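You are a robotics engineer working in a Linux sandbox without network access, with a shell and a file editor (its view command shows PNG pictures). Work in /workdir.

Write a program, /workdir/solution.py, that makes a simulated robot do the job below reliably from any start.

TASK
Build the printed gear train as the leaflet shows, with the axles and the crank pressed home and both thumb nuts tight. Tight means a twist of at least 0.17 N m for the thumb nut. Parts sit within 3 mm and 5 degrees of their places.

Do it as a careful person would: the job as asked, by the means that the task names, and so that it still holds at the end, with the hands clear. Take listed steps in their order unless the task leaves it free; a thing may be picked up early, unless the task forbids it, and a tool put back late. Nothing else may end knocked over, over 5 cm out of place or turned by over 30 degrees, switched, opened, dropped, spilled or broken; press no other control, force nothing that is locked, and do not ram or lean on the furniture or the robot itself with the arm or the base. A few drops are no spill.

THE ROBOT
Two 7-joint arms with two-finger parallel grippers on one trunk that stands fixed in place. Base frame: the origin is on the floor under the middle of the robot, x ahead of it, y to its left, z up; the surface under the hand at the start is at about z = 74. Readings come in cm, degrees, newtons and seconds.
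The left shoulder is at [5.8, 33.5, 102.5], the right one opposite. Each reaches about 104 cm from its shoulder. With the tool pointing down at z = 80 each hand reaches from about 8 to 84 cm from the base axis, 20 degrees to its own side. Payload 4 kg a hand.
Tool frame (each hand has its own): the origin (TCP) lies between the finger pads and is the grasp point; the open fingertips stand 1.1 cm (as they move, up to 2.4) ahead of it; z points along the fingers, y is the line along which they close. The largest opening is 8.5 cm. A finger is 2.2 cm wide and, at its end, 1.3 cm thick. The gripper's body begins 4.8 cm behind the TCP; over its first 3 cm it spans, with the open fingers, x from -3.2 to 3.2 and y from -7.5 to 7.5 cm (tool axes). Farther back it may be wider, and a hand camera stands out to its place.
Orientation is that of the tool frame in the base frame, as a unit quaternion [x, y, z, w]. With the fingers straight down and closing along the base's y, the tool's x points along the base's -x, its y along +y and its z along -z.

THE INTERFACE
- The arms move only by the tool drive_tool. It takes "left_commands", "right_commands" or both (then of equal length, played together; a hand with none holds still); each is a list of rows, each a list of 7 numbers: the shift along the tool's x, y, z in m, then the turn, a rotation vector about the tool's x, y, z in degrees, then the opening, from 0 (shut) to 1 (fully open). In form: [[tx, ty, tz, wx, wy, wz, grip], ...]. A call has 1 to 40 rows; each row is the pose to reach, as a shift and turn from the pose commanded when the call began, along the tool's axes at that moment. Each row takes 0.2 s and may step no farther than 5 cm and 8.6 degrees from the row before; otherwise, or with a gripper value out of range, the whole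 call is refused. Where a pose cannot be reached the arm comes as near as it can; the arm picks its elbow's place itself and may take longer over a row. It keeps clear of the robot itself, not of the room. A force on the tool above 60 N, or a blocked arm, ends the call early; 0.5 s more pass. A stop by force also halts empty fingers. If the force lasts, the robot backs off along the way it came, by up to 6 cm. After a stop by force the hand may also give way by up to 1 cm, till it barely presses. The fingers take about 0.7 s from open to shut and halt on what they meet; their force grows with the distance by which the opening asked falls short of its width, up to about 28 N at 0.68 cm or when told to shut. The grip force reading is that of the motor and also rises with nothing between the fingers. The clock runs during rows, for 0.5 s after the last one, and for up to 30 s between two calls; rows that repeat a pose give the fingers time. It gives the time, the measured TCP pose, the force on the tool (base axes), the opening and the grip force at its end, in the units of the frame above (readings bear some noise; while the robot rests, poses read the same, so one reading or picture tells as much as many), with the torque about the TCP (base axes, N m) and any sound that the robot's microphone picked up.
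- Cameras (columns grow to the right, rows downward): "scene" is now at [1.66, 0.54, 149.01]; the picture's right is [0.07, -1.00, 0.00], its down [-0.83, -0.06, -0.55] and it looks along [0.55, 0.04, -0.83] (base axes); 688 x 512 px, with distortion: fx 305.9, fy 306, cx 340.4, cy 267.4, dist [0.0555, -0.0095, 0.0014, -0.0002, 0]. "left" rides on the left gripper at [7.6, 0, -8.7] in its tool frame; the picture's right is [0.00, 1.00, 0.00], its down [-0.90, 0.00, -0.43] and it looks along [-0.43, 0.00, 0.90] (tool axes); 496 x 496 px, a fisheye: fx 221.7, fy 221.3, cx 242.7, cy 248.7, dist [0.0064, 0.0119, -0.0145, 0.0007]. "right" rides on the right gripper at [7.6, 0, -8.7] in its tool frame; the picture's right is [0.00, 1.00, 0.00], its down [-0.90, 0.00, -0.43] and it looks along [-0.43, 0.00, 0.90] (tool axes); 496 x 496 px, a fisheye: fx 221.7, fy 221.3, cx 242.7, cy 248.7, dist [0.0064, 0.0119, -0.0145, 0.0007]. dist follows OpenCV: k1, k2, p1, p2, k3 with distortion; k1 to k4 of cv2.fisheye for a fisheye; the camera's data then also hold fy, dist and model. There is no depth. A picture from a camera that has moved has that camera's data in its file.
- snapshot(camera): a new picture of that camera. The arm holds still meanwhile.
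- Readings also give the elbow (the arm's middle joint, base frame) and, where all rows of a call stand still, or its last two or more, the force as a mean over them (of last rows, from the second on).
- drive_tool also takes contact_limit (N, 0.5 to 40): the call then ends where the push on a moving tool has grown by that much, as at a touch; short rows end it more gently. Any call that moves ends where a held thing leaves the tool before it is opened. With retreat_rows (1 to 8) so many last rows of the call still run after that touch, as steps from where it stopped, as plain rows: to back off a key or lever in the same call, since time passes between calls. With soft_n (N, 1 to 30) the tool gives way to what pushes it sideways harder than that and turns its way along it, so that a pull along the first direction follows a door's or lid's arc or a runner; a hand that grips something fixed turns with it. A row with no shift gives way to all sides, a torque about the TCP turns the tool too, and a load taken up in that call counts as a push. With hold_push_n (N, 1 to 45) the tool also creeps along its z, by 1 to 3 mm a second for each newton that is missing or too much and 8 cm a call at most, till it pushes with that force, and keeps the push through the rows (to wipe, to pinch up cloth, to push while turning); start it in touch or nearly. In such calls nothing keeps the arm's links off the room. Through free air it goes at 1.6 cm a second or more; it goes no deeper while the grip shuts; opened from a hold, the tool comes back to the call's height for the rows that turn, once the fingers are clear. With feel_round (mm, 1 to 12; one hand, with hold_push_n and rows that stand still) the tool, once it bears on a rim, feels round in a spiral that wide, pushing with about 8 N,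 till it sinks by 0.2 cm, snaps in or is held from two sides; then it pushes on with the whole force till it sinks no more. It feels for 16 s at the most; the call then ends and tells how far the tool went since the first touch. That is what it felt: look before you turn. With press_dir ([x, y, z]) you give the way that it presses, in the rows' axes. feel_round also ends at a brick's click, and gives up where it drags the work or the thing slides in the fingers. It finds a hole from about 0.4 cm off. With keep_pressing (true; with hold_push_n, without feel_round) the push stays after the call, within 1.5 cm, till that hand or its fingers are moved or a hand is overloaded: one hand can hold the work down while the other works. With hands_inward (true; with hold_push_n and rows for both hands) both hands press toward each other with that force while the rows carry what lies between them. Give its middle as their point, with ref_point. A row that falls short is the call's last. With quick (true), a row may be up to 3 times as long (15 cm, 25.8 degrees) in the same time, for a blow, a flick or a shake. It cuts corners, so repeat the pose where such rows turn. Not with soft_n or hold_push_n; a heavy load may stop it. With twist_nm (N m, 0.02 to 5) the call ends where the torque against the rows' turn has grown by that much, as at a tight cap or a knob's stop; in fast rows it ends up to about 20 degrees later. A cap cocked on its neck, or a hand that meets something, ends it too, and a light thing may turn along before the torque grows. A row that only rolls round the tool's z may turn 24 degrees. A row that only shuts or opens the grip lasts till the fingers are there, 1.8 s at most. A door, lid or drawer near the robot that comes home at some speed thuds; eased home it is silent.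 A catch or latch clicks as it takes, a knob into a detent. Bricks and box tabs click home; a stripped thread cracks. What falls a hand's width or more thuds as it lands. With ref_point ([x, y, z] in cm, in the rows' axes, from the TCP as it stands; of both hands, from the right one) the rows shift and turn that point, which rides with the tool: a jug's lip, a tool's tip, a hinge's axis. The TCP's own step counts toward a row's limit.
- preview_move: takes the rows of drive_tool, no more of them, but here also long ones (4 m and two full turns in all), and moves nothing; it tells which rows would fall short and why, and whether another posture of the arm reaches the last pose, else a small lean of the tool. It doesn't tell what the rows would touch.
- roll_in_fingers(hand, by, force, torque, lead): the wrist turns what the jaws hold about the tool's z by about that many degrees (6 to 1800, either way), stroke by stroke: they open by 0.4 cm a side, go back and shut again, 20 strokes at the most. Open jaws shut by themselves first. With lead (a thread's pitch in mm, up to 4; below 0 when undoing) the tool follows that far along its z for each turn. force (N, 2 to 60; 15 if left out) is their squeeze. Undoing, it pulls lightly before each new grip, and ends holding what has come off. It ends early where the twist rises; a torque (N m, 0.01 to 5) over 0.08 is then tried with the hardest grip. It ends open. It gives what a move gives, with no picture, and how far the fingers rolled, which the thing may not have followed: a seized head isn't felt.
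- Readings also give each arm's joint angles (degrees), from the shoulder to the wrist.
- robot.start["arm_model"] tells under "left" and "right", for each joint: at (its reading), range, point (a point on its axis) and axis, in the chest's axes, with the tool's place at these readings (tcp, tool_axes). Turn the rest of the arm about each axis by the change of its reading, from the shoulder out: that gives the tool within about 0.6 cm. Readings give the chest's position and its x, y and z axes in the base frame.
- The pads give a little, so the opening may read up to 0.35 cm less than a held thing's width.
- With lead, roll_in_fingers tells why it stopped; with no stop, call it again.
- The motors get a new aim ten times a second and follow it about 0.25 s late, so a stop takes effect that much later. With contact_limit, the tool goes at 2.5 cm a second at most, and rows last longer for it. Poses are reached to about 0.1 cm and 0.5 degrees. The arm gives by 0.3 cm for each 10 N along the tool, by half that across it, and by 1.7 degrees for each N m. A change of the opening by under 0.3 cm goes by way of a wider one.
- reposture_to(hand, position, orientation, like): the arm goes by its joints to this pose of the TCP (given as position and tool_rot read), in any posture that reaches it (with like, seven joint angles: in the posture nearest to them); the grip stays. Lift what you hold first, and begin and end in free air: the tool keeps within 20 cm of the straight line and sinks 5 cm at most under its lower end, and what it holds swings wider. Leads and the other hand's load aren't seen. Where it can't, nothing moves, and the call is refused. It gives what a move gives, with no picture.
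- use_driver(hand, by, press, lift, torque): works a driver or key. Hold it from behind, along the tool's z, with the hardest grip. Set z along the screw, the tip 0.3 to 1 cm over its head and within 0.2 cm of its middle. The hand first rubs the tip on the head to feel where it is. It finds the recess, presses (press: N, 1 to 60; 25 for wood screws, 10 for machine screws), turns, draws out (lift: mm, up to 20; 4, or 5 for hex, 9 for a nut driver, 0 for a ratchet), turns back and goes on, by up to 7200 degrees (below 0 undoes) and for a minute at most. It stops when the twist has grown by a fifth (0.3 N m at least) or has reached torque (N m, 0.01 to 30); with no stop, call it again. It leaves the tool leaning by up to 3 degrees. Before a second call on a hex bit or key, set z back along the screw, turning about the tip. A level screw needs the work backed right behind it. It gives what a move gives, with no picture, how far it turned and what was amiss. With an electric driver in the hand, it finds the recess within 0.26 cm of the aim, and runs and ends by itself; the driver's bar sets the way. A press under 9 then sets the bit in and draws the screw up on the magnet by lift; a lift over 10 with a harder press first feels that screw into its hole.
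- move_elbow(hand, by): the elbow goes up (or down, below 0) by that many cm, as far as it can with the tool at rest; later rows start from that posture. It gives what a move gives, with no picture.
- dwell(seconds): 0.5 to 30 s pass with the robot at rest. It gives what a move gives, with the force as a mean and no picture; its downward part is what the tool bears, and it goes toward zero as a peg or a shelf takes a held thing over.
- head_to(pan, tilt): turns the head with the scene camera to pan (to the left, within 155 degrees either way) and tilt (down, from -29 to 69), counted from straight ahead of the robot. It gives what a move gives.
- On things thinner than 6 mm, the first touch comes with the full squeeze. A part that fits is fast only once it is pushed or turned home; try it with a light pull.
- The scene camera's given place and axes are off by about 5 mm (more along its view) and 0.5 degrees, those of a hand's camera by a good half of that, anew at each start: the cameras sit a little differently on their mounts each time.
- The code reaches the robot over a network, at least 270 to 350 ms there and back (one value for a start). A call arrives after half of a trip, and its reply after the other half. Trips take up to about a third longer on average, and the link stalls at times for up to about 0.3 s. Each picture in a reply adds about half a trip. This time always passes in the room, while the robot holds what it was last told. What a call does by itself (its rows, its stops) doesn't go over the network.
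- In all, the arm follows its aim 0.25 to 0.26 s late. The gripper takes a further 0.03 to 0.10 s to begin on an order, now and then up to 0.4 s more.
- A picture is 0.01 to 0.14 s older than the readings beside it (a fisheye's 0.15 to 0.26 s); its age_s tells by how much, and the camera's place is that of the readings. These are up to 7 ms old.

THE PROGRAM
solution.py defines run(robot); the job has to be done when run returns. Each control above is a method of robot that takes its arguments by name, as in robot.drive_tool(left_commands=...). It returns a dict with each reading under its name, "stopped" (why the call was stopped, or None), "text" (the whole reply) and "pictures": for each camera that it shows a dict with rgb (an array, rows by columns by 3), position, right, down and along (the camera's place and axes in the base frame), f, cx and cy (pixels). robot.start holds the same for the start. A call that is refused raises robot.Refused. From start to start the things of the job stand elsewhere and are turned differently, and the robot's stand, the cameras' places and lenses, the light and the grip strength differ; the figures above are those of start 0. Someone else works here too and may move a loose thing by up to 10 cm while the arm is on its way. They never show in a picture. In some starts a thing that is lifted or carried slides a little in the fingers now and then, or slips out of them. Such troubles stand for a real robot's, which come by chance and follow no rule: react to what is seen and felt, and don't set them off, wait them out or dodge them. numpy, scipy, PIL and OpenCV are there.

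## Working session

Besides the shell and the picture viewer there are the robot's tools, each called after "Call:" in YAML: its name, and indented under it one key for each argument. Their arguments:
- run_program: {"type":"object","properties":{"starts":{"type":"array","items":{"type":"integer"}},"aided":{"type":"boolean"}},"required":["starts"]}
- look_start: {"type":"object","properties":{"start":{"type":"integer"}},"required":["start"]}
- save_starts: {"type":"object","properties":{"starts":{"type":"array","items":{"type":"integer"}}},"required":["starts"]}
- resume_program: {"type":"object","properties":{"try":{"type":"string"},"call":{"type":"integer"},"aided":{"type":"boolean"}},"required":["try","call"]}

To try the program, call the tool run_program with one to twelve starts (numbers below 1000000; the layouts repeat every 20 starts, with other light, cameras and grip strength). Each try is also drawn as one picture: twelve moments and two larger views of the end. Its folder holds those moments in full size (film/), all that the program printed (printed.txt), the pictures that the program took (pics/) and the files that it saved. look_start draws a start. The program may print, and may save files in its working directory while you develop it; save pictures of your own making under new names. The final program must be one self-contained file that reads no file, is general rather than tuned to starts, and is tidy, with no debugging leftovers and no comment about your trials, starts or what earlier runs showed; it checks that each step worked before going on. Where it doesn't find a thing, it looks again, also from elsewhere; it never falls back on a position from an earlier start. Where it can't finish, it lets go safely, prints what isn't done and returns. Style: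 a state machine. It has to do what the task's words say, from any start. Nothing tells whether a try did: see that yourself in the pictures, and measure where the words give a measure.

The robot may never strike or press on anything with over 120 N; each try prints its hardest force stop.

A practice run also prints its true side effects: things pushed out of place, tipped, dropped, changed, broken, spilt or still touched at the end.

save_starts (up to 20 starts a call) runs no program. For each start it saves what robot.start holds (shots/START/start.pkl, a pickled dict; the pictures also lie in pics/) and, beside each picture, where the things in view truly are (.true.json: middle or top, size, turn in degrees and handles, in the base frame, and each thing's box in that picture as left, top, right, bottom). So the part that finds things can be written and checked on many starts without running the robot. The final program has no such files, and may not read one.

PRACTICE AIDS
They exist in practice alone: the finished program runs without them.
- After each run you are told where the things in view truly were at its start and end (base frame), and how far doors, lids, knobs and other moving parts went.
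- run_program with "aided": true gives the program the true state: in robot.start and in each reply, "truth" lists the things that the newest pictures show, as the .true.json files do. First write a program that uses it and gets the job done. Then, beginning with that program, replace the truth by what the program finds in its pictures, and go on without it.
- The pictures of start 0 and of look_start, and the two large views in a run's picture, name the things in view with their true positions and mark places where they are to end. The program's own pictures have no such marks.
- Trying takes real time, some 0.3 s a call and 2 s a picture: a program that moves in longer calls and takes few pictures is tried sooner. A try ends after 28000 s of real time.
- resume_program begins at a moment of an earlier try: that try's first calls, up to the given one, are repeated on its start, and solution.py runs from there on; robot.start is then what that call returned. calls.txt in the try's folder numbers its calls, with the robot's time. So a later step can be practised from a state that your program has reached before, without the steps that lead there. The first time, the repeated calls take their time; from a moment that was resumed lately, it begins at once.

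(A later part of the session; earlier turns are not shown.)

Call:
run_program:
  starts: [184,185,186,187,188,189,190,191,192,193,194,195]
  aided: false

```text
start 184: the program ran to its end; ended at 1377 s after 447 calls; force stops 0; side effects: none; picture: runs/030_start184/film.png
truly, at the start (base frame, cm): gear train base middle [36.6, 18.9, 77.9], turned -83.0 degrees; bridge pillar middle [54.1, -10.4, 74.8], turned -178.0 degrees; bridge pillar middle [56.3, -20.5, 75.9], turned -111.0 degrees; drive pinion middle [51.2, 36.8, 77.0], turned -48.0 degrees; double gear middle [35.4, -11.0, 74.9], turned -142.0 degrees; double gear middle [52.8, 44.5, 74.9], turned -141.0 degrees; gear spacer middle [29.9, -0.3, 74.4], turned 4.0 degrees; double gear middle [45.7, -20.7, 74.9], turned -91.0 degrees; gear spacer middle [60.9, 26.0, 74.9], turned 66.0 degrees; output gear middle [34.9, 41.2, 74.5], turned -24.0 degrees; gear spacer middle [37.9, -2.6, 75.3], turned -167.0 degrees; gear bridge middle [54.5, 8.7, 75.9], turned -90.0 degrees; steel axle middle [49.3, 21.7, 77.4], turned 90.0 degrees; steel axle middle [49.3, 18.1, 77.4], turned 90.0 degrees; steel axle middle [49.4, 14.5, 77.4], turned 90.0 degrees; steel axle middle [49.4, 10.9, 77.4], turned 90.0 degrees
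truly, at the end (base frame, cm): gear train base middle [36.5, 18.9, 77.9], turned -83.0 degrees; bridge pillar middle [35.2, 30.8, 77.9], turned -146.0 degrees; bridge pillar middle [37.9, 6.9, 77.9], turned -105.0 degrees; drive pinion middle [35.7, 26.3, 79.0], turned -57.0 degrees; double gear middle [36.1, 22.6, 76.9], turned -96.0 degrees; double gear middle [36.5, 18.9, 77.8], turned -151.0 degrees; double gear middle [37.0, 15.2, 78.7], turned -85.0 degrees; output gear middle [37.4, 11.4, 79.2], turned -27.0 degrees; gear bridge middle [36.5, 18.9, 80.2], turned -83.0 degrees; steel axle middle [36.1, 22.6, 77.9], turned 97.0 degrees; steel axle middle [36.5, 18.9, 77.9], turned 97.0 degrees; steel axle middle [37.0, 15.1, 77.9], turned 97.0 degrees; steel axle middle [37.4, 11.4, 77.9], turned 116.0 degrees; thumb nut middle [35.1, 30.8, 81.2], turned 160.0 degrees; thumb nut middle [37.9, 6.9, 81.2], turned -145.0 degrees; hand crank middle [35.9, 25.1, 82.8], turned -82.0 degrees
The thumb nut 1 bears a twist of 0.19 N m.
The thumb nut 2 bears a twist of 0.23 N m.
The gear train is built.

start 185: the program ran to its end; ended at 1338 s after 445 calls; force stops 0; side effects: none; picture: runs/030_start185/film.png
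truly, at the start (base frame, cm): gear train base middle [43.1, 5.9, 77.9], turned -98.0 degrees; bridge pillar middle [61.2, -19.4, 75.9], turned 176.0 degrees; bridge pillar middle [31.8, 5.3, 75.9], turned -109.0 degrees; drive pinion middle [64.1, 16.8, 77.0], turned 137.0 degrees; double gear middle [35.8, 24.9, 74.9], turned -176.0 degrees; double gear middle [51.0, 35.0, 74.9], turned -140.0 degrees; gear spacer middle [32.9, -11.6, 74.4], turned 57.0 degrees; double gear middle [53.8, -17.2, 74.9], turned -132.0 degrees; gear spacer middle [34.2, 32.1, 74.9], turned -141.0 degrees; output gear middle [59.6, 31.2, 74.5], turned -83.0 degrees; gear spacer middle [38.1, -17.4, 75.3], turned 2.0 degrees; gear bridge middle [58.9, 8.0, 75.9], turned -90.0 degrees; steel axle middle [53.8, 21.0, 77.4], turned 90.0 degrees; steel axle middle [53.8, 17.4, 77.4], turned 90.0 degrees; steel axle middle [53.8, 13.8, 77.4], turned 90.0 degrees; steel axle middle [53.8, 10.2, 77.4], turned 90.0 degrees
truly, at the end (base frame, cm): gear train base middle [43.0, 5.9, 77.9], turned -98.0 degrees; bridge pillar middle [41.4, -6.0, 77.9], turned 167.0 degrees; bridge pillar middle [44.8, 17.8, 77.9], turned -102.0 degrees; drive pinion middle [44.1, 13.3, 79.0], turned 130.0 degrees; double gear middle [43.6, 9.6, 76.9], turned -176.0 degrees; double gear middle [43.1, 5.9, 77.8], turned -166.0 degrees; double gear middle [42.5, 2.2, 78.7], turned -138.0 degrees; output gear middle [42.0, -1.5, 79.2], turned -112.0 degrees; gear bridge middle [43.0, 5.9, 80.2], turned -98.0 degrees; steel axle middle [44.1, 13.3, 77.9], turned 82.0 degrees; steel axle middle [43.6, 9.6, 77.9], turned 82.0 degrees; steel axle middle [43.0, 5.9, 77.9], turned 97.0 degrees; steel axle middle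 [42.5, 2.2, 77.9], turned 83.0 degrees; thumb nut middle [44.7, 17.8, 81.2], turned -103.0 degrees; thumb nut middle [41.4, -6.0, 81.2], turned 26.0 degrees; hand crank middle [43.9, 12.1, 82.8], turned -99.0 degrees
The thumb nut 1 bears a twist of 0.25 N m.
The thumb nut 2 bears a twist of 0.21 N m.
The gear train is built.

start 186: the program ran to its end; ended at 1346 s after 429 calls; force stops 0; side effects: none; picture: runs/030_start186/film.png
truly, at the start (base frame, cm): gear train base middle [53.5, -11.9, 77.9], turned -96.0 degrees; bridge pillar middle [45.2, -14.0, 75.9], turned 72.0 degrees; bridge pillar middle [75.3, -4.4, 75.9], turned -130.0 degrees; drive pinion middle [43.3, -8.2, 77.0], turned 107.0 degrees; double gear middle [45.8, -34.3, 74.9], turned 162.0 degrees; double gear middle [47.7, 20.9, 74.9], turned 29.0 degrees; gear spacer middle [61.1, -35.7, 74.4], turned -61.0 degrees; double gear middle [48.9, -42.6, 74.9], turned 73.0 degrees; gear spacer middle [58.9, 6.2, 74.9], turned 124.0 degrees; output gear middle [63.3, 25.6, 74.5], turned -87.0 degrees; gear spacer middle [41.5, -46.8, 75.3], turned 157.0 degrees; gear bridge middle [69.8, -7.9, 75.9], turned -92.0 degrees; steel axle middle [65.0, 5.2, 77.4], turned 88.0 degrees; steel axle middle [64.9, 1.6, 77.4], turned 88.0 degrees; steel axle middle [64.8, -2.0, 77.4], turned 88.0 degrees; steel axle middle [64.7, -5.6, 77.4], turned 88.0 degrees
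truly, at the end (base frame, cm): gear train base middle [53.5, -11.9, 77.9], turned -97.0 degrees; bridge pillar middle [52.1, -23.8, 77.9], turned 65.0 degrees; bridge pillar middle [54.9, 0.0, 77.9], turned -62.0 degrees; drive pinion middle [54.3, -4.5, 79.0], turned 88.0 degrees; double gear middle [53.9, -8.1, 76.9], turned 172.0 degrees; double gear middle [53.5, -11.9, 77.8], turned 19.0 degrees; double gear middle [53.0, -15.6, 78.7], turned 80.0 degrees; output gear middle [52.6, -19.4, 79.2], turned -93.0 degrees; gear spacer middle [52.6, -19.3, 77.3], turned 166.0 degrees; gear bridge middle [53.5, -11.9, 80.2], turned -97.0 degrees; steel axle middle [54.3, -4.4, 77.9], turned 76.0 degrees; steel axle middle [53.9, -8.1, 77.9], turned 82.0 degrees; steel axle middle [53.5, -11.9, 77.9], turned 82.0 degrees; steel axle middle [53.1, -15.6, 77.9], turned 84.0 degrees; steel axle middle [52.6, -19.3, 77.9], turned 82.0 degrees; thumb nut middle [54.8, 0.1, 81.2], turned -109.0 degrees
The thumb nut 1 bears a twist of 0.31 N m.
The thumb nut 2 bears a twist of 0.36 N m.
The gear train is built.

start 187: the program ran to its end; ended at 3371 s after 1151 calls; force stops 0; side effects: none; picture: runs/030_start187/film.png
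truly, at the start (base frame, cm): gear train base middle [47.6, 1.3, 77.9], turned -83.0 degrees; bridge pillar middle [37.2, 1.9, 75.9], turned -24.0 degrees; bridge pillar middle [38.9, -9.3, 75.9], turned -114.0 degrees; drive pinion middle [58.2, 21.2, 77.0], turned 90.0 degrees; double gear middle [43.0, -20.1, 74.9], turned -37.0 degrees; double gear middle [42.3, 34.4, 74.9], turned -41.0 degrees; gear spacer middle [71.5, -31.7, 74.4], turned -27.0 degrees; double gear middle [54.5, -25.4, 74.9], turned -167.0 degrees; gear spacer middle [47.8, 18.1, 74.9], turned -107.0 degrees; output gear middle [43.9, 25.3, 74.5], turned 154.0 degrees; gear spacer middle [37.0, -5.4, 75.3], turned 177.0 degrees; gear bridge middle [63.4, -3.0, 75.9], turned -90.0 degrees; steel axle middle [58.2, 10.0, 77.4], turned 90.0 degrees; steel axle middle [58.3, 6.4, 77.4], turned 90.0 degrees; steel axle middle [58.3, 2.8, 77.4], turned 90.0 degrees; steel axle middle [58.3, -0.8, 77.4], turned 90.0 degrees
truly, at the end (base frame, cm): gear train base middle [47.4, 1.3, 77.9], turned -83.0 degrees; bridge pillar middle [46.0, 13.2, 77.9], turned -4.0 degrees; bridge pillar middle [48.8, -10.6, 77.9], turned -123.0 degrees; drive pinion middle [46.6, 8.7, 79.0], turned 101.0 degrees; double gear middle [47.0, 5.0, 76.9], turned -32.0 degrees; double gear middle [47.5, 1.3, 77.8], turned -53.0 degrees; double gear middle [47.9, -2.5, 78.7], turned -154.0 degrees; output gear middle [48.3, -6.2, 79.2], turned 152.0 degrees; gear spacer middle [48.3, -6.2, 77.3], turned -163.0 degrees; gear bridge middle [47.4, 1.3, 80.2], turned -83.0 degrees; steel axle middle [47.0, 5.0, 77.9], turned 97.0 degrees; steel axle middle [47.4, 1.3, 77.9], turned 112.0 degrees; steel axle middle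 [47.9, -2.5, 77.9], turned 88.0 degrees; steel axle middle [48.3, -6.2, 77.9], turned -95.0 degrees; thumb nut middle [46.0, 13.2, 81.2], turned 39.0 degrees; thumb nut middle [48.9, -10.7, 81.2], turned 108.0 degrees
Setback: a part slipped out of the right hand.
Setback: axle 5 does not stand where it was.
Setback: the blue spacer has moved.
Setback: the thumb nut 1 does not come tight.
Setback: the thumb nut 1 does not come tight.
Setback: the thumb nut 1 does not come tight.
Setback: the thumb nut 1 does not come tight.
The thumb nut 1 bears a twist of 0.18 N m.
Setback: the thumb nut 2 does not come tight.
Setback: the thumb nut 2 does not come tight.
The thumb nut 2 bears a twist of 0.19 N m.
The gear train is built.

start 188: the program ran to its end; ended at 4896 s after 1672 calls; force stops 0; side effects: none; picture: runs/030_start188/film.png
truly, at the start (base frame, cm): gear train base middle [46.1, -3.7, 77.9], turned -91.0 degrees; bridge pillar middle [69.5, 8.2, 75.9], turned -13.0 degrees; bridge pillar middle [36.5, 3.9, 75.9], turned 89.0 degrees; drive pinion middle [59.7, 19.9, 77.0], turned 31.0 degrees; double gear middle [62.9, -28.7, 74.9], turned -6.0 degrees; double gear middle [49.2, 18.8, 74.9], turned -146.0 degrees; gear spacer middle [70.2, -4.0, 74.4], turned -47.0 degrees; double gear middle [47.2, -32.9, 74.9], turned 29.0 degrees; gear spacer middle [72.2, 15.2, 74.9], turned -84.0 degrees; output gear middle [55.2, 27.6, 74.5], turned -179.0 degrees; gear spacer middle [43.6, -22.0, 75.3], turned 2.0 degrees; gear bridge middle [63.9, -7.0, 75.9], turned -90.0 degrees; steel axle middle [58.8, 6.0, 77.4], turned 90.0 degrees; steel axle middle [58.8, 2.4, 77.4], turned 90.0 degrees; steel axle middle [58.8, -1.2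, 77.4], turned 90.0 degrees; steel axle middle [58.8, -4.8, 77.4], turned 90.0 degrees
truly, at the end (base frame, cm): gear train base middle [45.7, -3.6, 77.9], turned -90.0 degrees; bridge pillar middle [45.8, 8.4, 77.9], turned -14.0 degrees; bridge pillar middle [45.6, -15.7, 77.9], turned 74.0 degrees; drive pinion middle [45.8, 3.8, 79.0], turned 32.0 degrees; double gear middle [45.7, 0.1, 76.9], turned -8.0 degrees; double gear middle [45.7, -3.6, 77.8], turned -148.0 degrees; double gear middle [45.7, -7.4, 78.7], turned 46.0 degrees; output gear middle [45.7, -11.1, 79.2], turned -178.0 degrees; gear bridge middle [45.7, -3.6, 80.2], turned -91.0 degrees; steel axle middle [45.7, 0.1, 77.9], turned 90.0 degrees; steel axle middle [45.7, -3.6, 77.9], turned 76.0 degrees; steel axle middle [45.7, -7.4, 77.9], turned 89.0 degrees; steel axle middle [45.6, -11.1, 77.9], turned 89.0 degrees; thumb nut middle [45.8, 8.4, 81.2], turned 92.0 degrees; thumb nut middle [45.6, -15.6, 81.2], turned -133.0 degrees; hand crank middle [45.8, 2.6, 82.8], turned -90.0 degrees
Setback: the thumb nut 1 does not come tight.
Setback: the thumb nut 1 does not come tight.
Setback: the thumb nut 1 does not come tight.
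Setback: the thumb nut 1 does not come tight.
Setback: the thumb nut 1 does not come tight.
Setback: the thumb nut 1 does not come tight.
Setback: the thumb nut 1 does not come tight.
Setback: the thumb nut 1 does not come tight.
Setback: the thumb nut 1 does not come tight.
Setback: the thumb nut 1 does not come tight.
The thumb nut 1 bears a twist of 0.18 N m.
Setback: the thumb nut 2 does not come tight.
Setback: the thumb nut 2 does not come tight.
Setback: the thumb nut 2 does not come tight.
Setback: the thumb nut 2 does not come tight.
Setback: the thumb nut 2 does not come tight.
The thumb nut 2 bears a twist of 0.18 N m.
The gear train is built.

start 189: the program ran to its end; ended at 2522 s after 889 calls; force stops 0; side effects: none; picture: runs/030_start189/film.png
truly, at the start (base frame, cm): gear train base middle [36.9, -1.4, 77.9], turned -91.0 degrees; bridge pillar middle [66.0, -9.5, 75.9], turned 26.0 degrees; bridge pillar middle [60.7, -28.2, 75.9], turned -94.0 degrees; drive pinion middle [36.3, 24.5, 77.0], turned -124.0 degrees; double gear middle [37.9, -25.8, 74.9], turned -59.0 degrees; double gear middle [39.1, 32.7, 74.9], turned 122.0 degrees; gear spacer middle [43.7, -34.0, 74.4], turned -58.0 degrees; double gear middle [50.3, -24.7, 74.9], turned -171.0 degrees; gear spacer middle [36.0, 17.5, 74.9], turned -168.0 degrees; output gear middle [57.7, 29.1, 74.5], turned -68.0 degrees; gear spacer middle [48.3, -34.2, 75.3], turned 125.0 degrees; gear bridge middle [59.2, -1.4, 75.9], turned -89.0 degrees; steel axle middle [53.9, 11.5, 77.4], turned 91.0 degrees; steel axle middle [54.0, 7.9, 77.4], turned 91.0 degrees; steel axle middle [54.0, 4.3, 77.4], turned 91.0 degrees; steel axle middle [54.1, 0.7, 77.4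], turned 91.0 degrees
truly, at the end (base frame, cm): gear train base middle [36.9, -1.4, 77.9], turned -91.0 degrees; bridge pillar middle [37.1, 10.6, 77.9], turned 25.0 degrees; bridge pillar middle [36.6, -13.3, 77.9], turned -96.0 degrees; drive pinion middle [37.0, 6.1, 79.0], turned -125.0 degrees; double gear middle [37.0, 2.4, 76.9], turned -55.0 degrees; double gear middle [36.9, -1.4, 77.8], turned 123.0 degrees; double gear middle [36.8, -5.1, 78.7], turned -179.0 degrees; output gear middle [36.7, -8.9, 79.2], turned -67.0 degrees; gear spacer middle [36.7, -8.9, 77.3], turned 139.0 degrees; gear bridge middle [36.8, -1.4, 80.2], turned -91.0 degrees; steel axle middle [37.0, 6.1, 77.9], turned 95.0 degrees; steel axle middle [36.9, 2.4, 77.9], turned 89.0 degrees; steel axle middle [36.9, -1.4, 77.9], turned 102.0 degrees; steel axle middle [36.8, -5.1, 77.9], turned 75.0 degrees; thumb nut middle [37.1, 10.6, 81.2], turned 144.0 degrees; thumb nut middle [37.2, 21.4, 74.6], turned 58.0 degrees
Setback: the pinion is not on its seat.
Setback: the green gear is not where it was.
Setback: the thumb nut 1 does not come tight.
The thumb nut 1 bears a twist of 0.21 N m.
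Setback: the thumb nut 1 is not on its seat.
Setback: the thumb nut 1 does not come free.
Setback: the thumb nut 1 does not come free.
Setback: the fingers did not close on the thumb nut 1.
Setback: the thumb nut 1 does not go in.
Setback: the thumb nut 1 does not go in.
Setback: the thumb nut 1 does not go in.
Setback: the thumb nut 1 does not go in.
Setback: the thumb nut 1 does not go in.
Setback: the thumb nut 1 does not go in.
Setback: the thumb nut 1 does not go in.
Setback: the thumb nut 1 does not go in.
Setback: the thumb nut 1 does not go in.
Setback: the thumb nut 1 does not go in.
Not done: thumb nut 1, thumb nut 2, crank

start 190: the program ran to its end; ended at 1444 s after 458 calls; force stops 0; side effects: none; picture: runs/030_start190/film.png
truly, at the start (base frame, cm): gear train base middle [30.1, 4.3, 77.9], turned -95.0 degrees; bridge pillar middle [29.0, -17.6, 75.9], turned 24.0 degrees; bridge pillar middle [38.2, 5.6, 75.9], turned -171.0 degrees; drive pinion middle [30.7, 22.6, 77.0], turned 156.0 degrees; double gear middle [47.0, -27.0, 74.9], turned 95.0 degrees; double gear middle [26.4, 30.1, 74.9], turned -12.0 degrees; gear spacer middle [26.1, -21.7, 74.4], turned 78.0 degrees; double gear middle [33.6, -27.6, 74.9], turned -46.0 degrees; gear spacer middle [56.3, 5.9, 74.9], turned -65.0 degrees; output gear middle [37.7, 30.5, 74.5], turned -74.0 degrees; gear spacer middle [34.2, -13.8, 75.3], turned -76.0 degrees; gear bridge middle [50.3, 4.0, 75.9], turned -94.0 degrees; steel axle middle [46.2, 17.4, 77.4], turned 86.0 degrees; steel axle middle [45.9, 13.8, 77.4], turned 86.0 degrees; steel axle middle [45.7, 10.2, 77.4], turned 86.0 degrees; steel axle middle [45.4, 6.6, 77.4], turned 86.0 degrees
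truly, at the end (base frame, cm): gear train base middle [30.0, 4.3, 77.9], turned -95.0 degrees; bridge pillar middle [28.9, -7.6, 77.9], turned 4.0 degrees; bridge pillar middle [31.1, 16.2, 77.9], turned -161.0 degrees; drive pinion middle [30.7, 11.7, 79.0], turned 147.0 degrees; double gear middle [30.4, 8.0, 76.9], turned 89.0 degrees; double gear middle [30.0, 4.3, 77.8], turned -46.0 degrees; double gear middle [29.7, 0.6, 78.7], turned -46.0 degrees; output gear middle [29.3, -3.2, 79.2], turned -83.0 degrees; gear bridge middle [30.0, 4.2, 80.2], turned -95.0 degrees; steel axle middle [30.3, 8.0, 77.9], turned 80.0 degrees; steel axle middle [30.0, 4.3, 77.9], turned 96.0 degrees; steel axle middle [29.7, 0.5, 77.9], turned 95.0 degrees; steel axle middle [29.3, -3.2, 77.9], turned 98.0 degrees; thumb nut middle [31.1, 16.2, 81.2], turned -68.0 degrees; thumb nut middle [28.9, -7.7, 81.2], turned 129.0 degrees; hand crank middle [30.7, 10.4, 82.8], turned -95.0 degrees
Setback: the green gear has moved.
The thumb nut 1 bears a twist of 0.22 N m.
The thumb nut 2 bears a twist of 0.29 N m.
The gear train is built.

start 191: the program ran to its end; ended at 1992 s after 683 calls; force stops 0; side effects: none; picture: runs/030_start191/film.png
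truly, at the start (base frame, cm): gear train base middle [36.0, -7.0, 77.9], turned -90.0 degrees; bridge pillar middle [46.5, -27.2, 75.9], turned 84.0 degrees; bridge pillar middle [43.0, -25.0, 75.9], turned -111.0 degrees; drive pinion middle [59.3, 16.5, 77.0], turned -161.0 degrees; double gear middle [33.9, -27.5, 74.9], turned 104.0 degrees; double gear middle [33.0, 15.6, 74.9], turned -61.0 degrees; gear spacer middle [54.3, -39.9, 74.4], turned 47.0 degrees; double gear middle [30.2, -36.1, 74.9], turned -170.0 degrees; gear spacer middle [28.9, 4.1, 74.9], turned -111.0 degrees; output gear middle [39.8, 28.1, 74.5], turned -2.0 degrees; gear spacer middle [43.3, -14.2, 75.3], turned -146.0 degrees; gear bridge middle [53.9, -7.0, 75.9], turned -90.0 degrees; steel axle middle [48.8, 6.0, 77.4], turned 90.0 degrees; steel axle middle [48.8, 2.4, 77.4], turned 90.0 degrees; steel axle middle [48.8, -1.2, 77.4], turned 90.0 degrees; steel axle middle [48.8, -4.8, 77.4], turned 90.0 degrees
truly, at the end (base frame, cm): gear train base middle [35.8, -7.0, 77.9], turned -90.0 degrees; bridge pillar middle [35.8, -18.9, 77.9], turned 85.0 degrees; bridge pillar middle [35.9, 5.0, 77.9], turned -141.0 degrees; drive pinion middle [35.8, 0.5, 79.0], turned -154.0 degrees; double gear middle [35.8, -3.2, 76.9], turned 103.0 degrees; double gear middle [35.8, -6.9, 77.8], turned -42.0 degrees; double gear middle [35.8, -10.7, 78.7], turned -115.0 degrees; output gear middle [35.8, -14.5, 79.2], turned 123.0 degrees; gear bridge middle [35.8, -7.0, 80.2], turned -90.0 degrees; steel axle middle [35.8, -3.2, 77.9], turned 75.0 degrees; steel axle middle [35.8, -7.0, 77.9], turned 121.0 degrees; steel axle middle [35.8, -10.7, 77.9], turned 76.0 degrees; steel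 axle middle [35.8, -14.5, 77.9], turned -169.0 degrees; thumb nut middle [35.8, 5.0, 81.2], turned -149.0 degrees; thumb nut middle [35.8, -19.0, 81.2], turned 140.0 degrees; hand crank middle [35.9, -0.7, 82.8], turned -90.0 degrees
Setback: a part slipped out of the right hand.
Setback: a part slipped out of the right hand.
Setback: a part slipped out of the left hand.
Setback: the fingers did not close on the output gear.
The thumb nut 1 bears a twist of 0.32 N m.
The thumb nut 2 bears a twist of 0.30 N m.
The gear train is built.

start 192: the program ran to its end; ended at 1298 s after 414 calls; force stops 0; side effects: none; picture: runs/030_start192/film.png
truly, at the start (base frame, cm): gear train base middle [42.2, -6.1, 77.9], turned -85.0 degrees; bridge pillar middle [63.9, 7.5, 75.9], turned 158.0 degrees; bridge pillar middle [59.5, -24.4, 75.9], turned -149.0 degrees; drive pinion middle [67.2, 2.9, 77.0], turned -100.0 degrees; double gear middle [34.5, -30.8, 74.9], turned 29.0 degrees; double gear middle [36.9, 26.2, 74.9], turned 163.0 degrees; gear spacer middle [33.6, -39.5, 74.4], turned 65.0 degrees; double gear middle [52.1, -28.0, 74.9], turned 67.0 degrees; gear spacer middle [34.7, 14.1, 74.9], turned -150.0 degrees; output gear middle [52.3, 28.9, 74.5], turned 139.0 degrees; gear spacer middle [60.1, -33.7, 75.3], turned 122.0 degrees; gear bridge middle [57.6, -4.0, 75.9], turned -88.0 degrees; steel axle middle [52.1, 8.8, 77.4], turned 92.0 degrees; steel axle middle [52.2, 5.2, 77.4], turned 92.0 degrees; steel axle middle [52.3, 1.6, 77.4], turned 92.0 degrees; steel axle middle [52.4, -2.0, 77.4], turned 92.0 degrees
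truly, at the end (base frame, cm): gear train base middle [42.2, -6.1, 77.9], turned -85.0 degrees; bridge pillar middle [41.1, 5.9, 77.9], turned 163.0 degrees; bridge pillar middle [43.2, -18.0, 77.9], turned -144.0 degrees; drive pinion middle [41.5, 1.4, 79.0], turned -82.0 degrees; double gear middle [41.8, -2.3, 76.9], turned 39.0 degrees; double gear middle [42.2, -6.1, 77.8], turned 178.0 degrees; double gear middle [42.5, -9.8, 78.7], turned 72.0 degrees; output gear middle [42.8, -13.6, 79.2], turned 143.0 degrees; gear bridge middle [42.1, -6.1, 80.2], turned -85.0 degrees; steel axle middle [41.8, -2.3, 77.9], turned 97.0 degrees; steel axle middle [42.2, -6.1, 77.9], turned 82.0 degrees; steel axle middle [42.5, -9.8, 77.9], turned 103.0 degrees; steel axle middle [42.8, -13.6, 77.9], turned 82.0 degrees; thumb nut middle [41.2, 5.9, 81.2], turned 64.0 degrees; thumb nut middle [43.2, -18.0, 81.2], turned -28.0 degrees; hand crank middle [41.6, 0.1, 82.8], turned -86.0 degrees
The thumb nut 1 bears a twist of 0.35 N m.
The thumb nut 2 bears a twist of 0.31 N m.
The gear train is built.

start 193: the program ran to its end; ended at 1387 s after 448 calls; force stops 0; side effects: none; picture: runs/030_start193/film.png
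truly, at the start (base frame, cm): gear train base middle [43.5, 2.9, 77.9], turned -97.0 degrees; bridge pillar middle [57.8, -28.0, 75.9], turned 132.0 degrees; bridge pillar middle [31.9, -13.9, 75.9], turned -150.0 degrees; drive pinion middle [47.4, 37.5, 77.0], turned -33.0 degrees; double gear middle [60.4, -20.5, 74.9], turned -61.0 degrees; double gear middle [38.8, 27.4, 74.9], turned 36.0 degrees; gear spacer middle [33.5, -7.6, 74.4], turned -102.0 degrees; double gear middle [42.9, -23.8, 74.9], turned -79.0 degrees; gear spacer middle [49.1, 42.6, 74.9], turned 50.0 degrees; output gear middle [32.5, 5.9, 74.5], turned 6.0 degrees; gear spacer middle [49.0, -18.4, 75.3], turned -116.0 degrees; gear bridge middle [58.9, 3.0, 75.9], turned -90.0 degrees; steel axle middle [53.8, 16.0, 77.4], turned 90.0 degrees; steel axle middle [53.8, 12.4, 77.4], turned 90.0 degrees; steel axle middle [53.8, 8.8, 77.4], turned 90.0 degrees; steel axle middle [53.8, 5.2, 77.4], turned 90.0 degrees
truly, at the end (base frame, cm): gear train base middle [43.4, 2.9, 77.9], turned -97.0 degrees; bridge pillar middle [42.0, -9.0, 77.9], turned 125.0 degrees; bridge pillar middle [44.8, 14.8, 77.9], turned -127.0 degrees; drive pinion middle [44.3, 10.3, 79.0], turned -50.0 degrees; double gear middle [43.9, 6.6, 76.9], turned -65.0 degrees; double gear middle [43.4, 2.9, 77.8], turned 31.0 degrees; double gear middle [43.0, -0.9, 78.7], turned -89.0 degrees; output gear middle [42.6, -4.6, 79.2], turned 8.0 degrees; gear bridge middle [43.4, 2.8, 80.2], turned -97.0 degrees; steel axle middle [43.4, 2.9, 77.9], turned 83.0 degrees; steel axle middle [43.0, -0.8, 77.9], turned 99.0 degrees; steel axle middle [42.6, -4.6, 77.9], turned 71.0 degrees; thumb nut middle [44.8,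 14.8, 81.2], turned 1.0 degrees; thumb nut middle [42.0, -9.0, 81.2], turned 118.0 degrees; hand crank middle [44.3, 9.1, 82.8], turned -91.0 degrees; filter lid middle [47.5, 47.0, 74.7], turned 90.0 degrees
The thumb nut 1 bears a twist of 0.18 N m.
The thumb nut 2 bears a twist of 0.18 N m.
The gear train is built.

start 194: the program ran to its end; ended at 1383 s after 450 calls; force stops 0; side effects: none; picture: runs/030_start194/film.png
truly, at the start (base frame, cm): gear train base middle [46.6, -0.7, 77.9], turned -89.0 degrees; bridge pillar middle [62.6, -16.8, 75.9], turned 170.0 degrees; bridge pillar middle [61.7, -21.0, 75.9], turned 103.0 degrees; drive pinion middle [45.2, 42.0, 77.0], turned -57.0 degrees; double gear middle [40.4, -21.9, 74.9], turned -122.0 degrees; double gear middle [48.6, 24.5, 74.9], turned 6.0 degrees; gear spacer middle [72.1, -12.7, 74.4], turned 67.0 degrees; double gear middle [53.6, -28.1, 74.9], turned -128.0 degrees; gear spacer middle [42.8, 24.8, 74.9], turned 178.0 degrees; output gear middle [60.1, 28.0, 74.5], turned -69.0 degrees; gear spacer middle [57.0, -18.5, 75.3], turned 37.0 degrees; gear bridge middle [63.9, 3.0, 75.9], turned -90.0 degrees; steel axle middle [58.8, 16.0, 77.4], turned 90.0 degrees; steel axle middle [58.8, 12.4, 77.4], turned 90.0 degrees; steel axle middle [58.8, 8.8, 77.4], turned 90.0 degrees; steel axle middle [58.8, 5.2, 77.4], turned 90.0 degrees
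truly, at the end (base frame, cm): gear train base middle [46.6, -0.7, 77.9], turned -89.0 degrees; bridge pillar middle [46.3, 11.3, 77.9], turned 171.0 degrees; bridge pillar middle [46.8, -12.6, 77.9], turned 103.0 degrees; drive pinion middle [46.4, 6.8, 79.0], turned -66.0 degrees; double gear middle [46.5, 3.1, 76.9], turned -84.0 degrees; double gear middle [46.6, -0.7, 77.8], turned 18.0 degrees; double gear middle [46.6, -4.4, 78.7], turned -126.0 degrees; output gear middle [46.7, -8.2, 79.2], turned -68.0 degrees; gear spacer middle [46.7, -8.2, 77.3], turned 38.0 degrees; gear bridge middle [46.5, -0.7, 80.2], turned -89.0 degrees; steel axle middle [46.4, 6.8, 77.9], turned 91.0 degrees; steel axle middle [46.5, 3.1, 77.9], turned 91.0 degrees; steel axle middle [46.6, -0.7, 77.9], turned 91.0 degrees; steel axle middle [46.6, -4.4, 77.9], turned 91.0 degrees; steel axle middle [46.7, -8.2, 77.9], turned 91.0 degrees; thumb nut middle [46.3, 11.3, 81.2], turned -114.0 degrees
Setback: the yellow gear has moved.
The thumb nut 1 bears a twist of 0.28 N m.
The thumb nut 2 bears a twist of 0.23 N m.
The gear train is built.

start 195: the program ran to its end; ended at 1472 s after 493 calls; force stops 0; side effects: none; picture: runs/030_start195/film.png
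truly, at the start (base frame, cm): gear train base middle [44.2, 4.4, 77.9], turned -90.0 degrees; bridge pillar middle [35.8, 0.7, 75.9], turned 156.0 degrees; bridge pillar middle [44.9, -21.8, 75.9], turned -55.0 degrees; drive pinion middle [68.0, 18.7, 77.0], turned -101.0 degrees; double gear middle [33.4, -6.0, 74.9], turned -165.0 degrees; double gear middle [42.8, 34.6, 74.9], turned -109.0 degrees; gear spacer middle [42.8, -17.1, 74.4], turned -9.0 degrees; double gear middle [50.8, -27.7, 74.9], turned 15.0 degrees; gear spacer middle [34.0, 20.2, 74.9], turned 47.0 degrees; output gear middle [42.0, 24.0, 74.5], turned 151.0 degrees; gear spacer middle [35.0, -30.0, 75.3], turned -179.0 degrees; gear bridge middle [58.4, -3.0, 75.9], turned -93.0 degrees; steel axle middle [53.9, 10.2, 77.4], turned 87.0 degrees; steel axle middle [53.8, 6.6, 77.4], turned 87.0 degrees; steel axle middle [53.6, 3.0, 77.4], turned 87.0 degrees; steel axle middle [53.4, -0.6, 77.4], turned 87.0 degrees
truly, at the end (base frame, cm): gear train base middle [44.0, 4.6, 77.9], turned -90.0 degrees; bridge pillar middle [43.9, 16.6, 77.9], turned 171.0 degrees; bridge pillar middle [44.1, -7.4, 77.9], turned -55.0 degrees; drive pinion middle [43.9, 12.1, 79.0], turned -76.0 degrees; double gear middle [43.9, 8.3, 76.9], turned -132.0 degrees; double gear middle [44.0, 4.6, 77.8], turned -120.0 degrees; double gear middle [44.0, 0.8, 78.7], turned 15.0 degrees; output gear middle [44.1, -2.9, 79.2], turned 147.0 degrees; gear bridge middle [43.9, 4.6, 80.2], turned -90.0 degrees; steel axle middle [43.9, 12.1, 77.9], turned 88.0 degrees; steel axle middle [44.0, 8.3, 77.9], turned 102.0 degrees; steel axle middle [44.0, 4.6, 77.9], turned 104.0 degrees; steel axle middle [44.0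, 0.8, 77.9], turned 91.0 degrees; steel axle middle [44.1, -2.9, 77.9], turned 88.0 degrees; thumb nut middle [43.9, 16.6, 81.2], turned 62.0 degrees; thumb nut middle [44.1, -7.4, 81.2], turned -168.0 degrees
Setback: the thumb nut 1 has moved.
The thumb nut 1 bears a twist of 0.30 N m.
The thumb nut 2 bears a twist of 0.25 N m.
The gear train is built.
```

```bash
cd /workdir && cat src/[0-9]*.py | cmp - solution.py && echo same && cp solution.py bak/solution_030.py && ls runs/030_start189 && cat runs/030_start189/printed.txt | tail -25
```

```text
same
calls.txt
film
film.png
pics
printed.txt
solution.py
Setback: the pinion is not on its seat.
Setback: the green gear is not where it was.
Setback: the thumb nut 1 does not come tight.
The thumb nut 1 bears a twist of 0.21 N m.
Setback: the thumb nut 1 is not on its seat.
Setback: the thumb nut 1 does not come free.
Setback: the thumb nut 1 does not come free.
Setback: the fingers did not close on the thumb nut 1.
Setback: the thumb nut 1 does not go in.
Setback: the thumb nut 1 does not go in.
Setback: the thumb nut 1 does not go in.
Setback: the thumb nut 1 does not go in.
Setback: the thumb nut 1 does not go in.
Setback: the thumb nut 1 does not go in.
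Setback: the thumb nut 1 does not go in.
Setback: the thumb nut 1 does not go in.
Setback: the thumb nut 1 does not go in.
Setback: the thumb nut 1 does not go in.
Not done: thumb nut 1, thumb nut 2, crank
```

View /workdir/runs/030_start189/film.png

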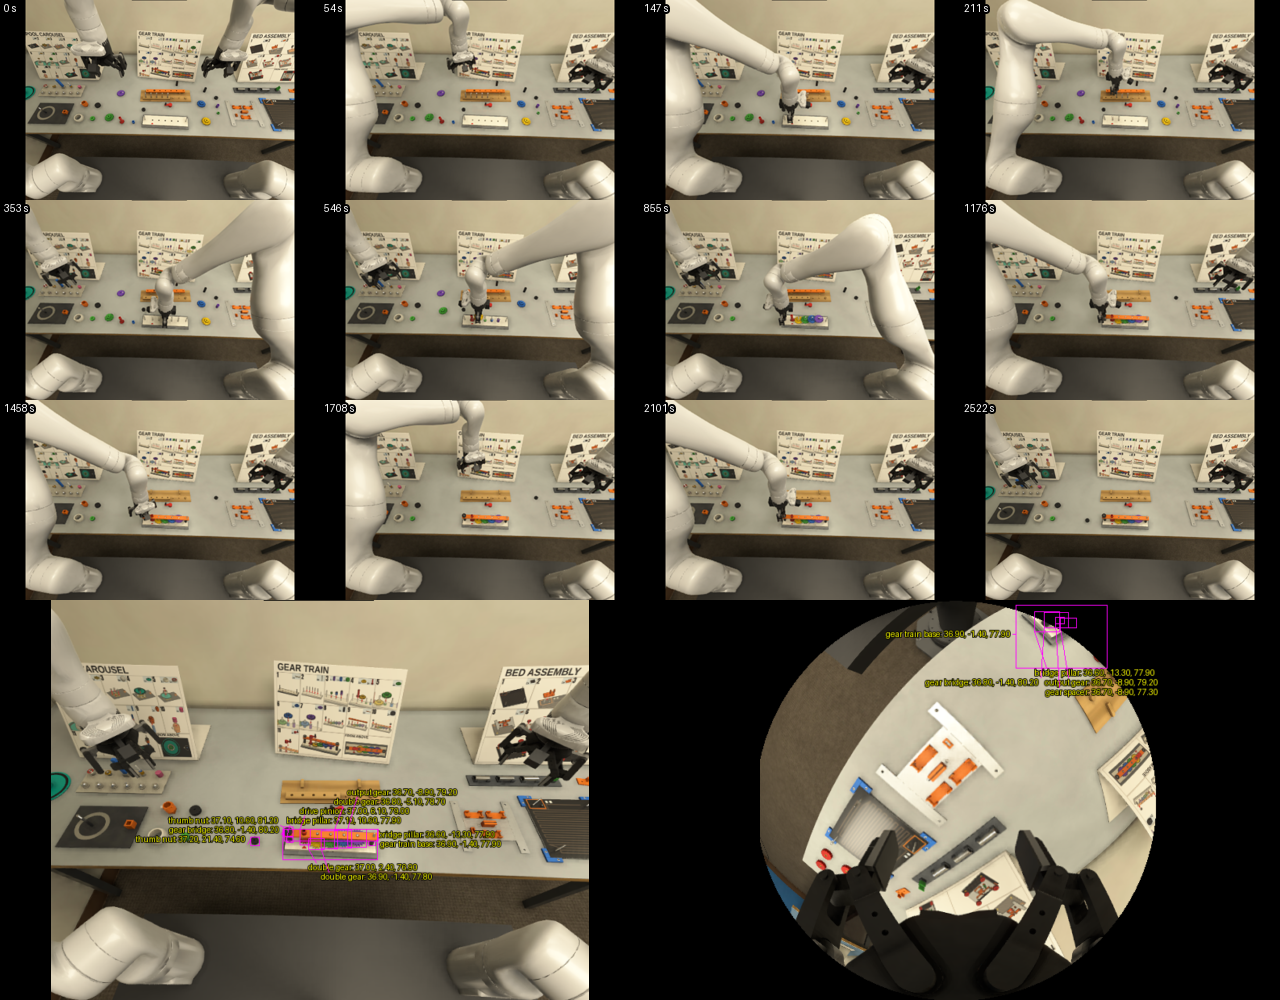

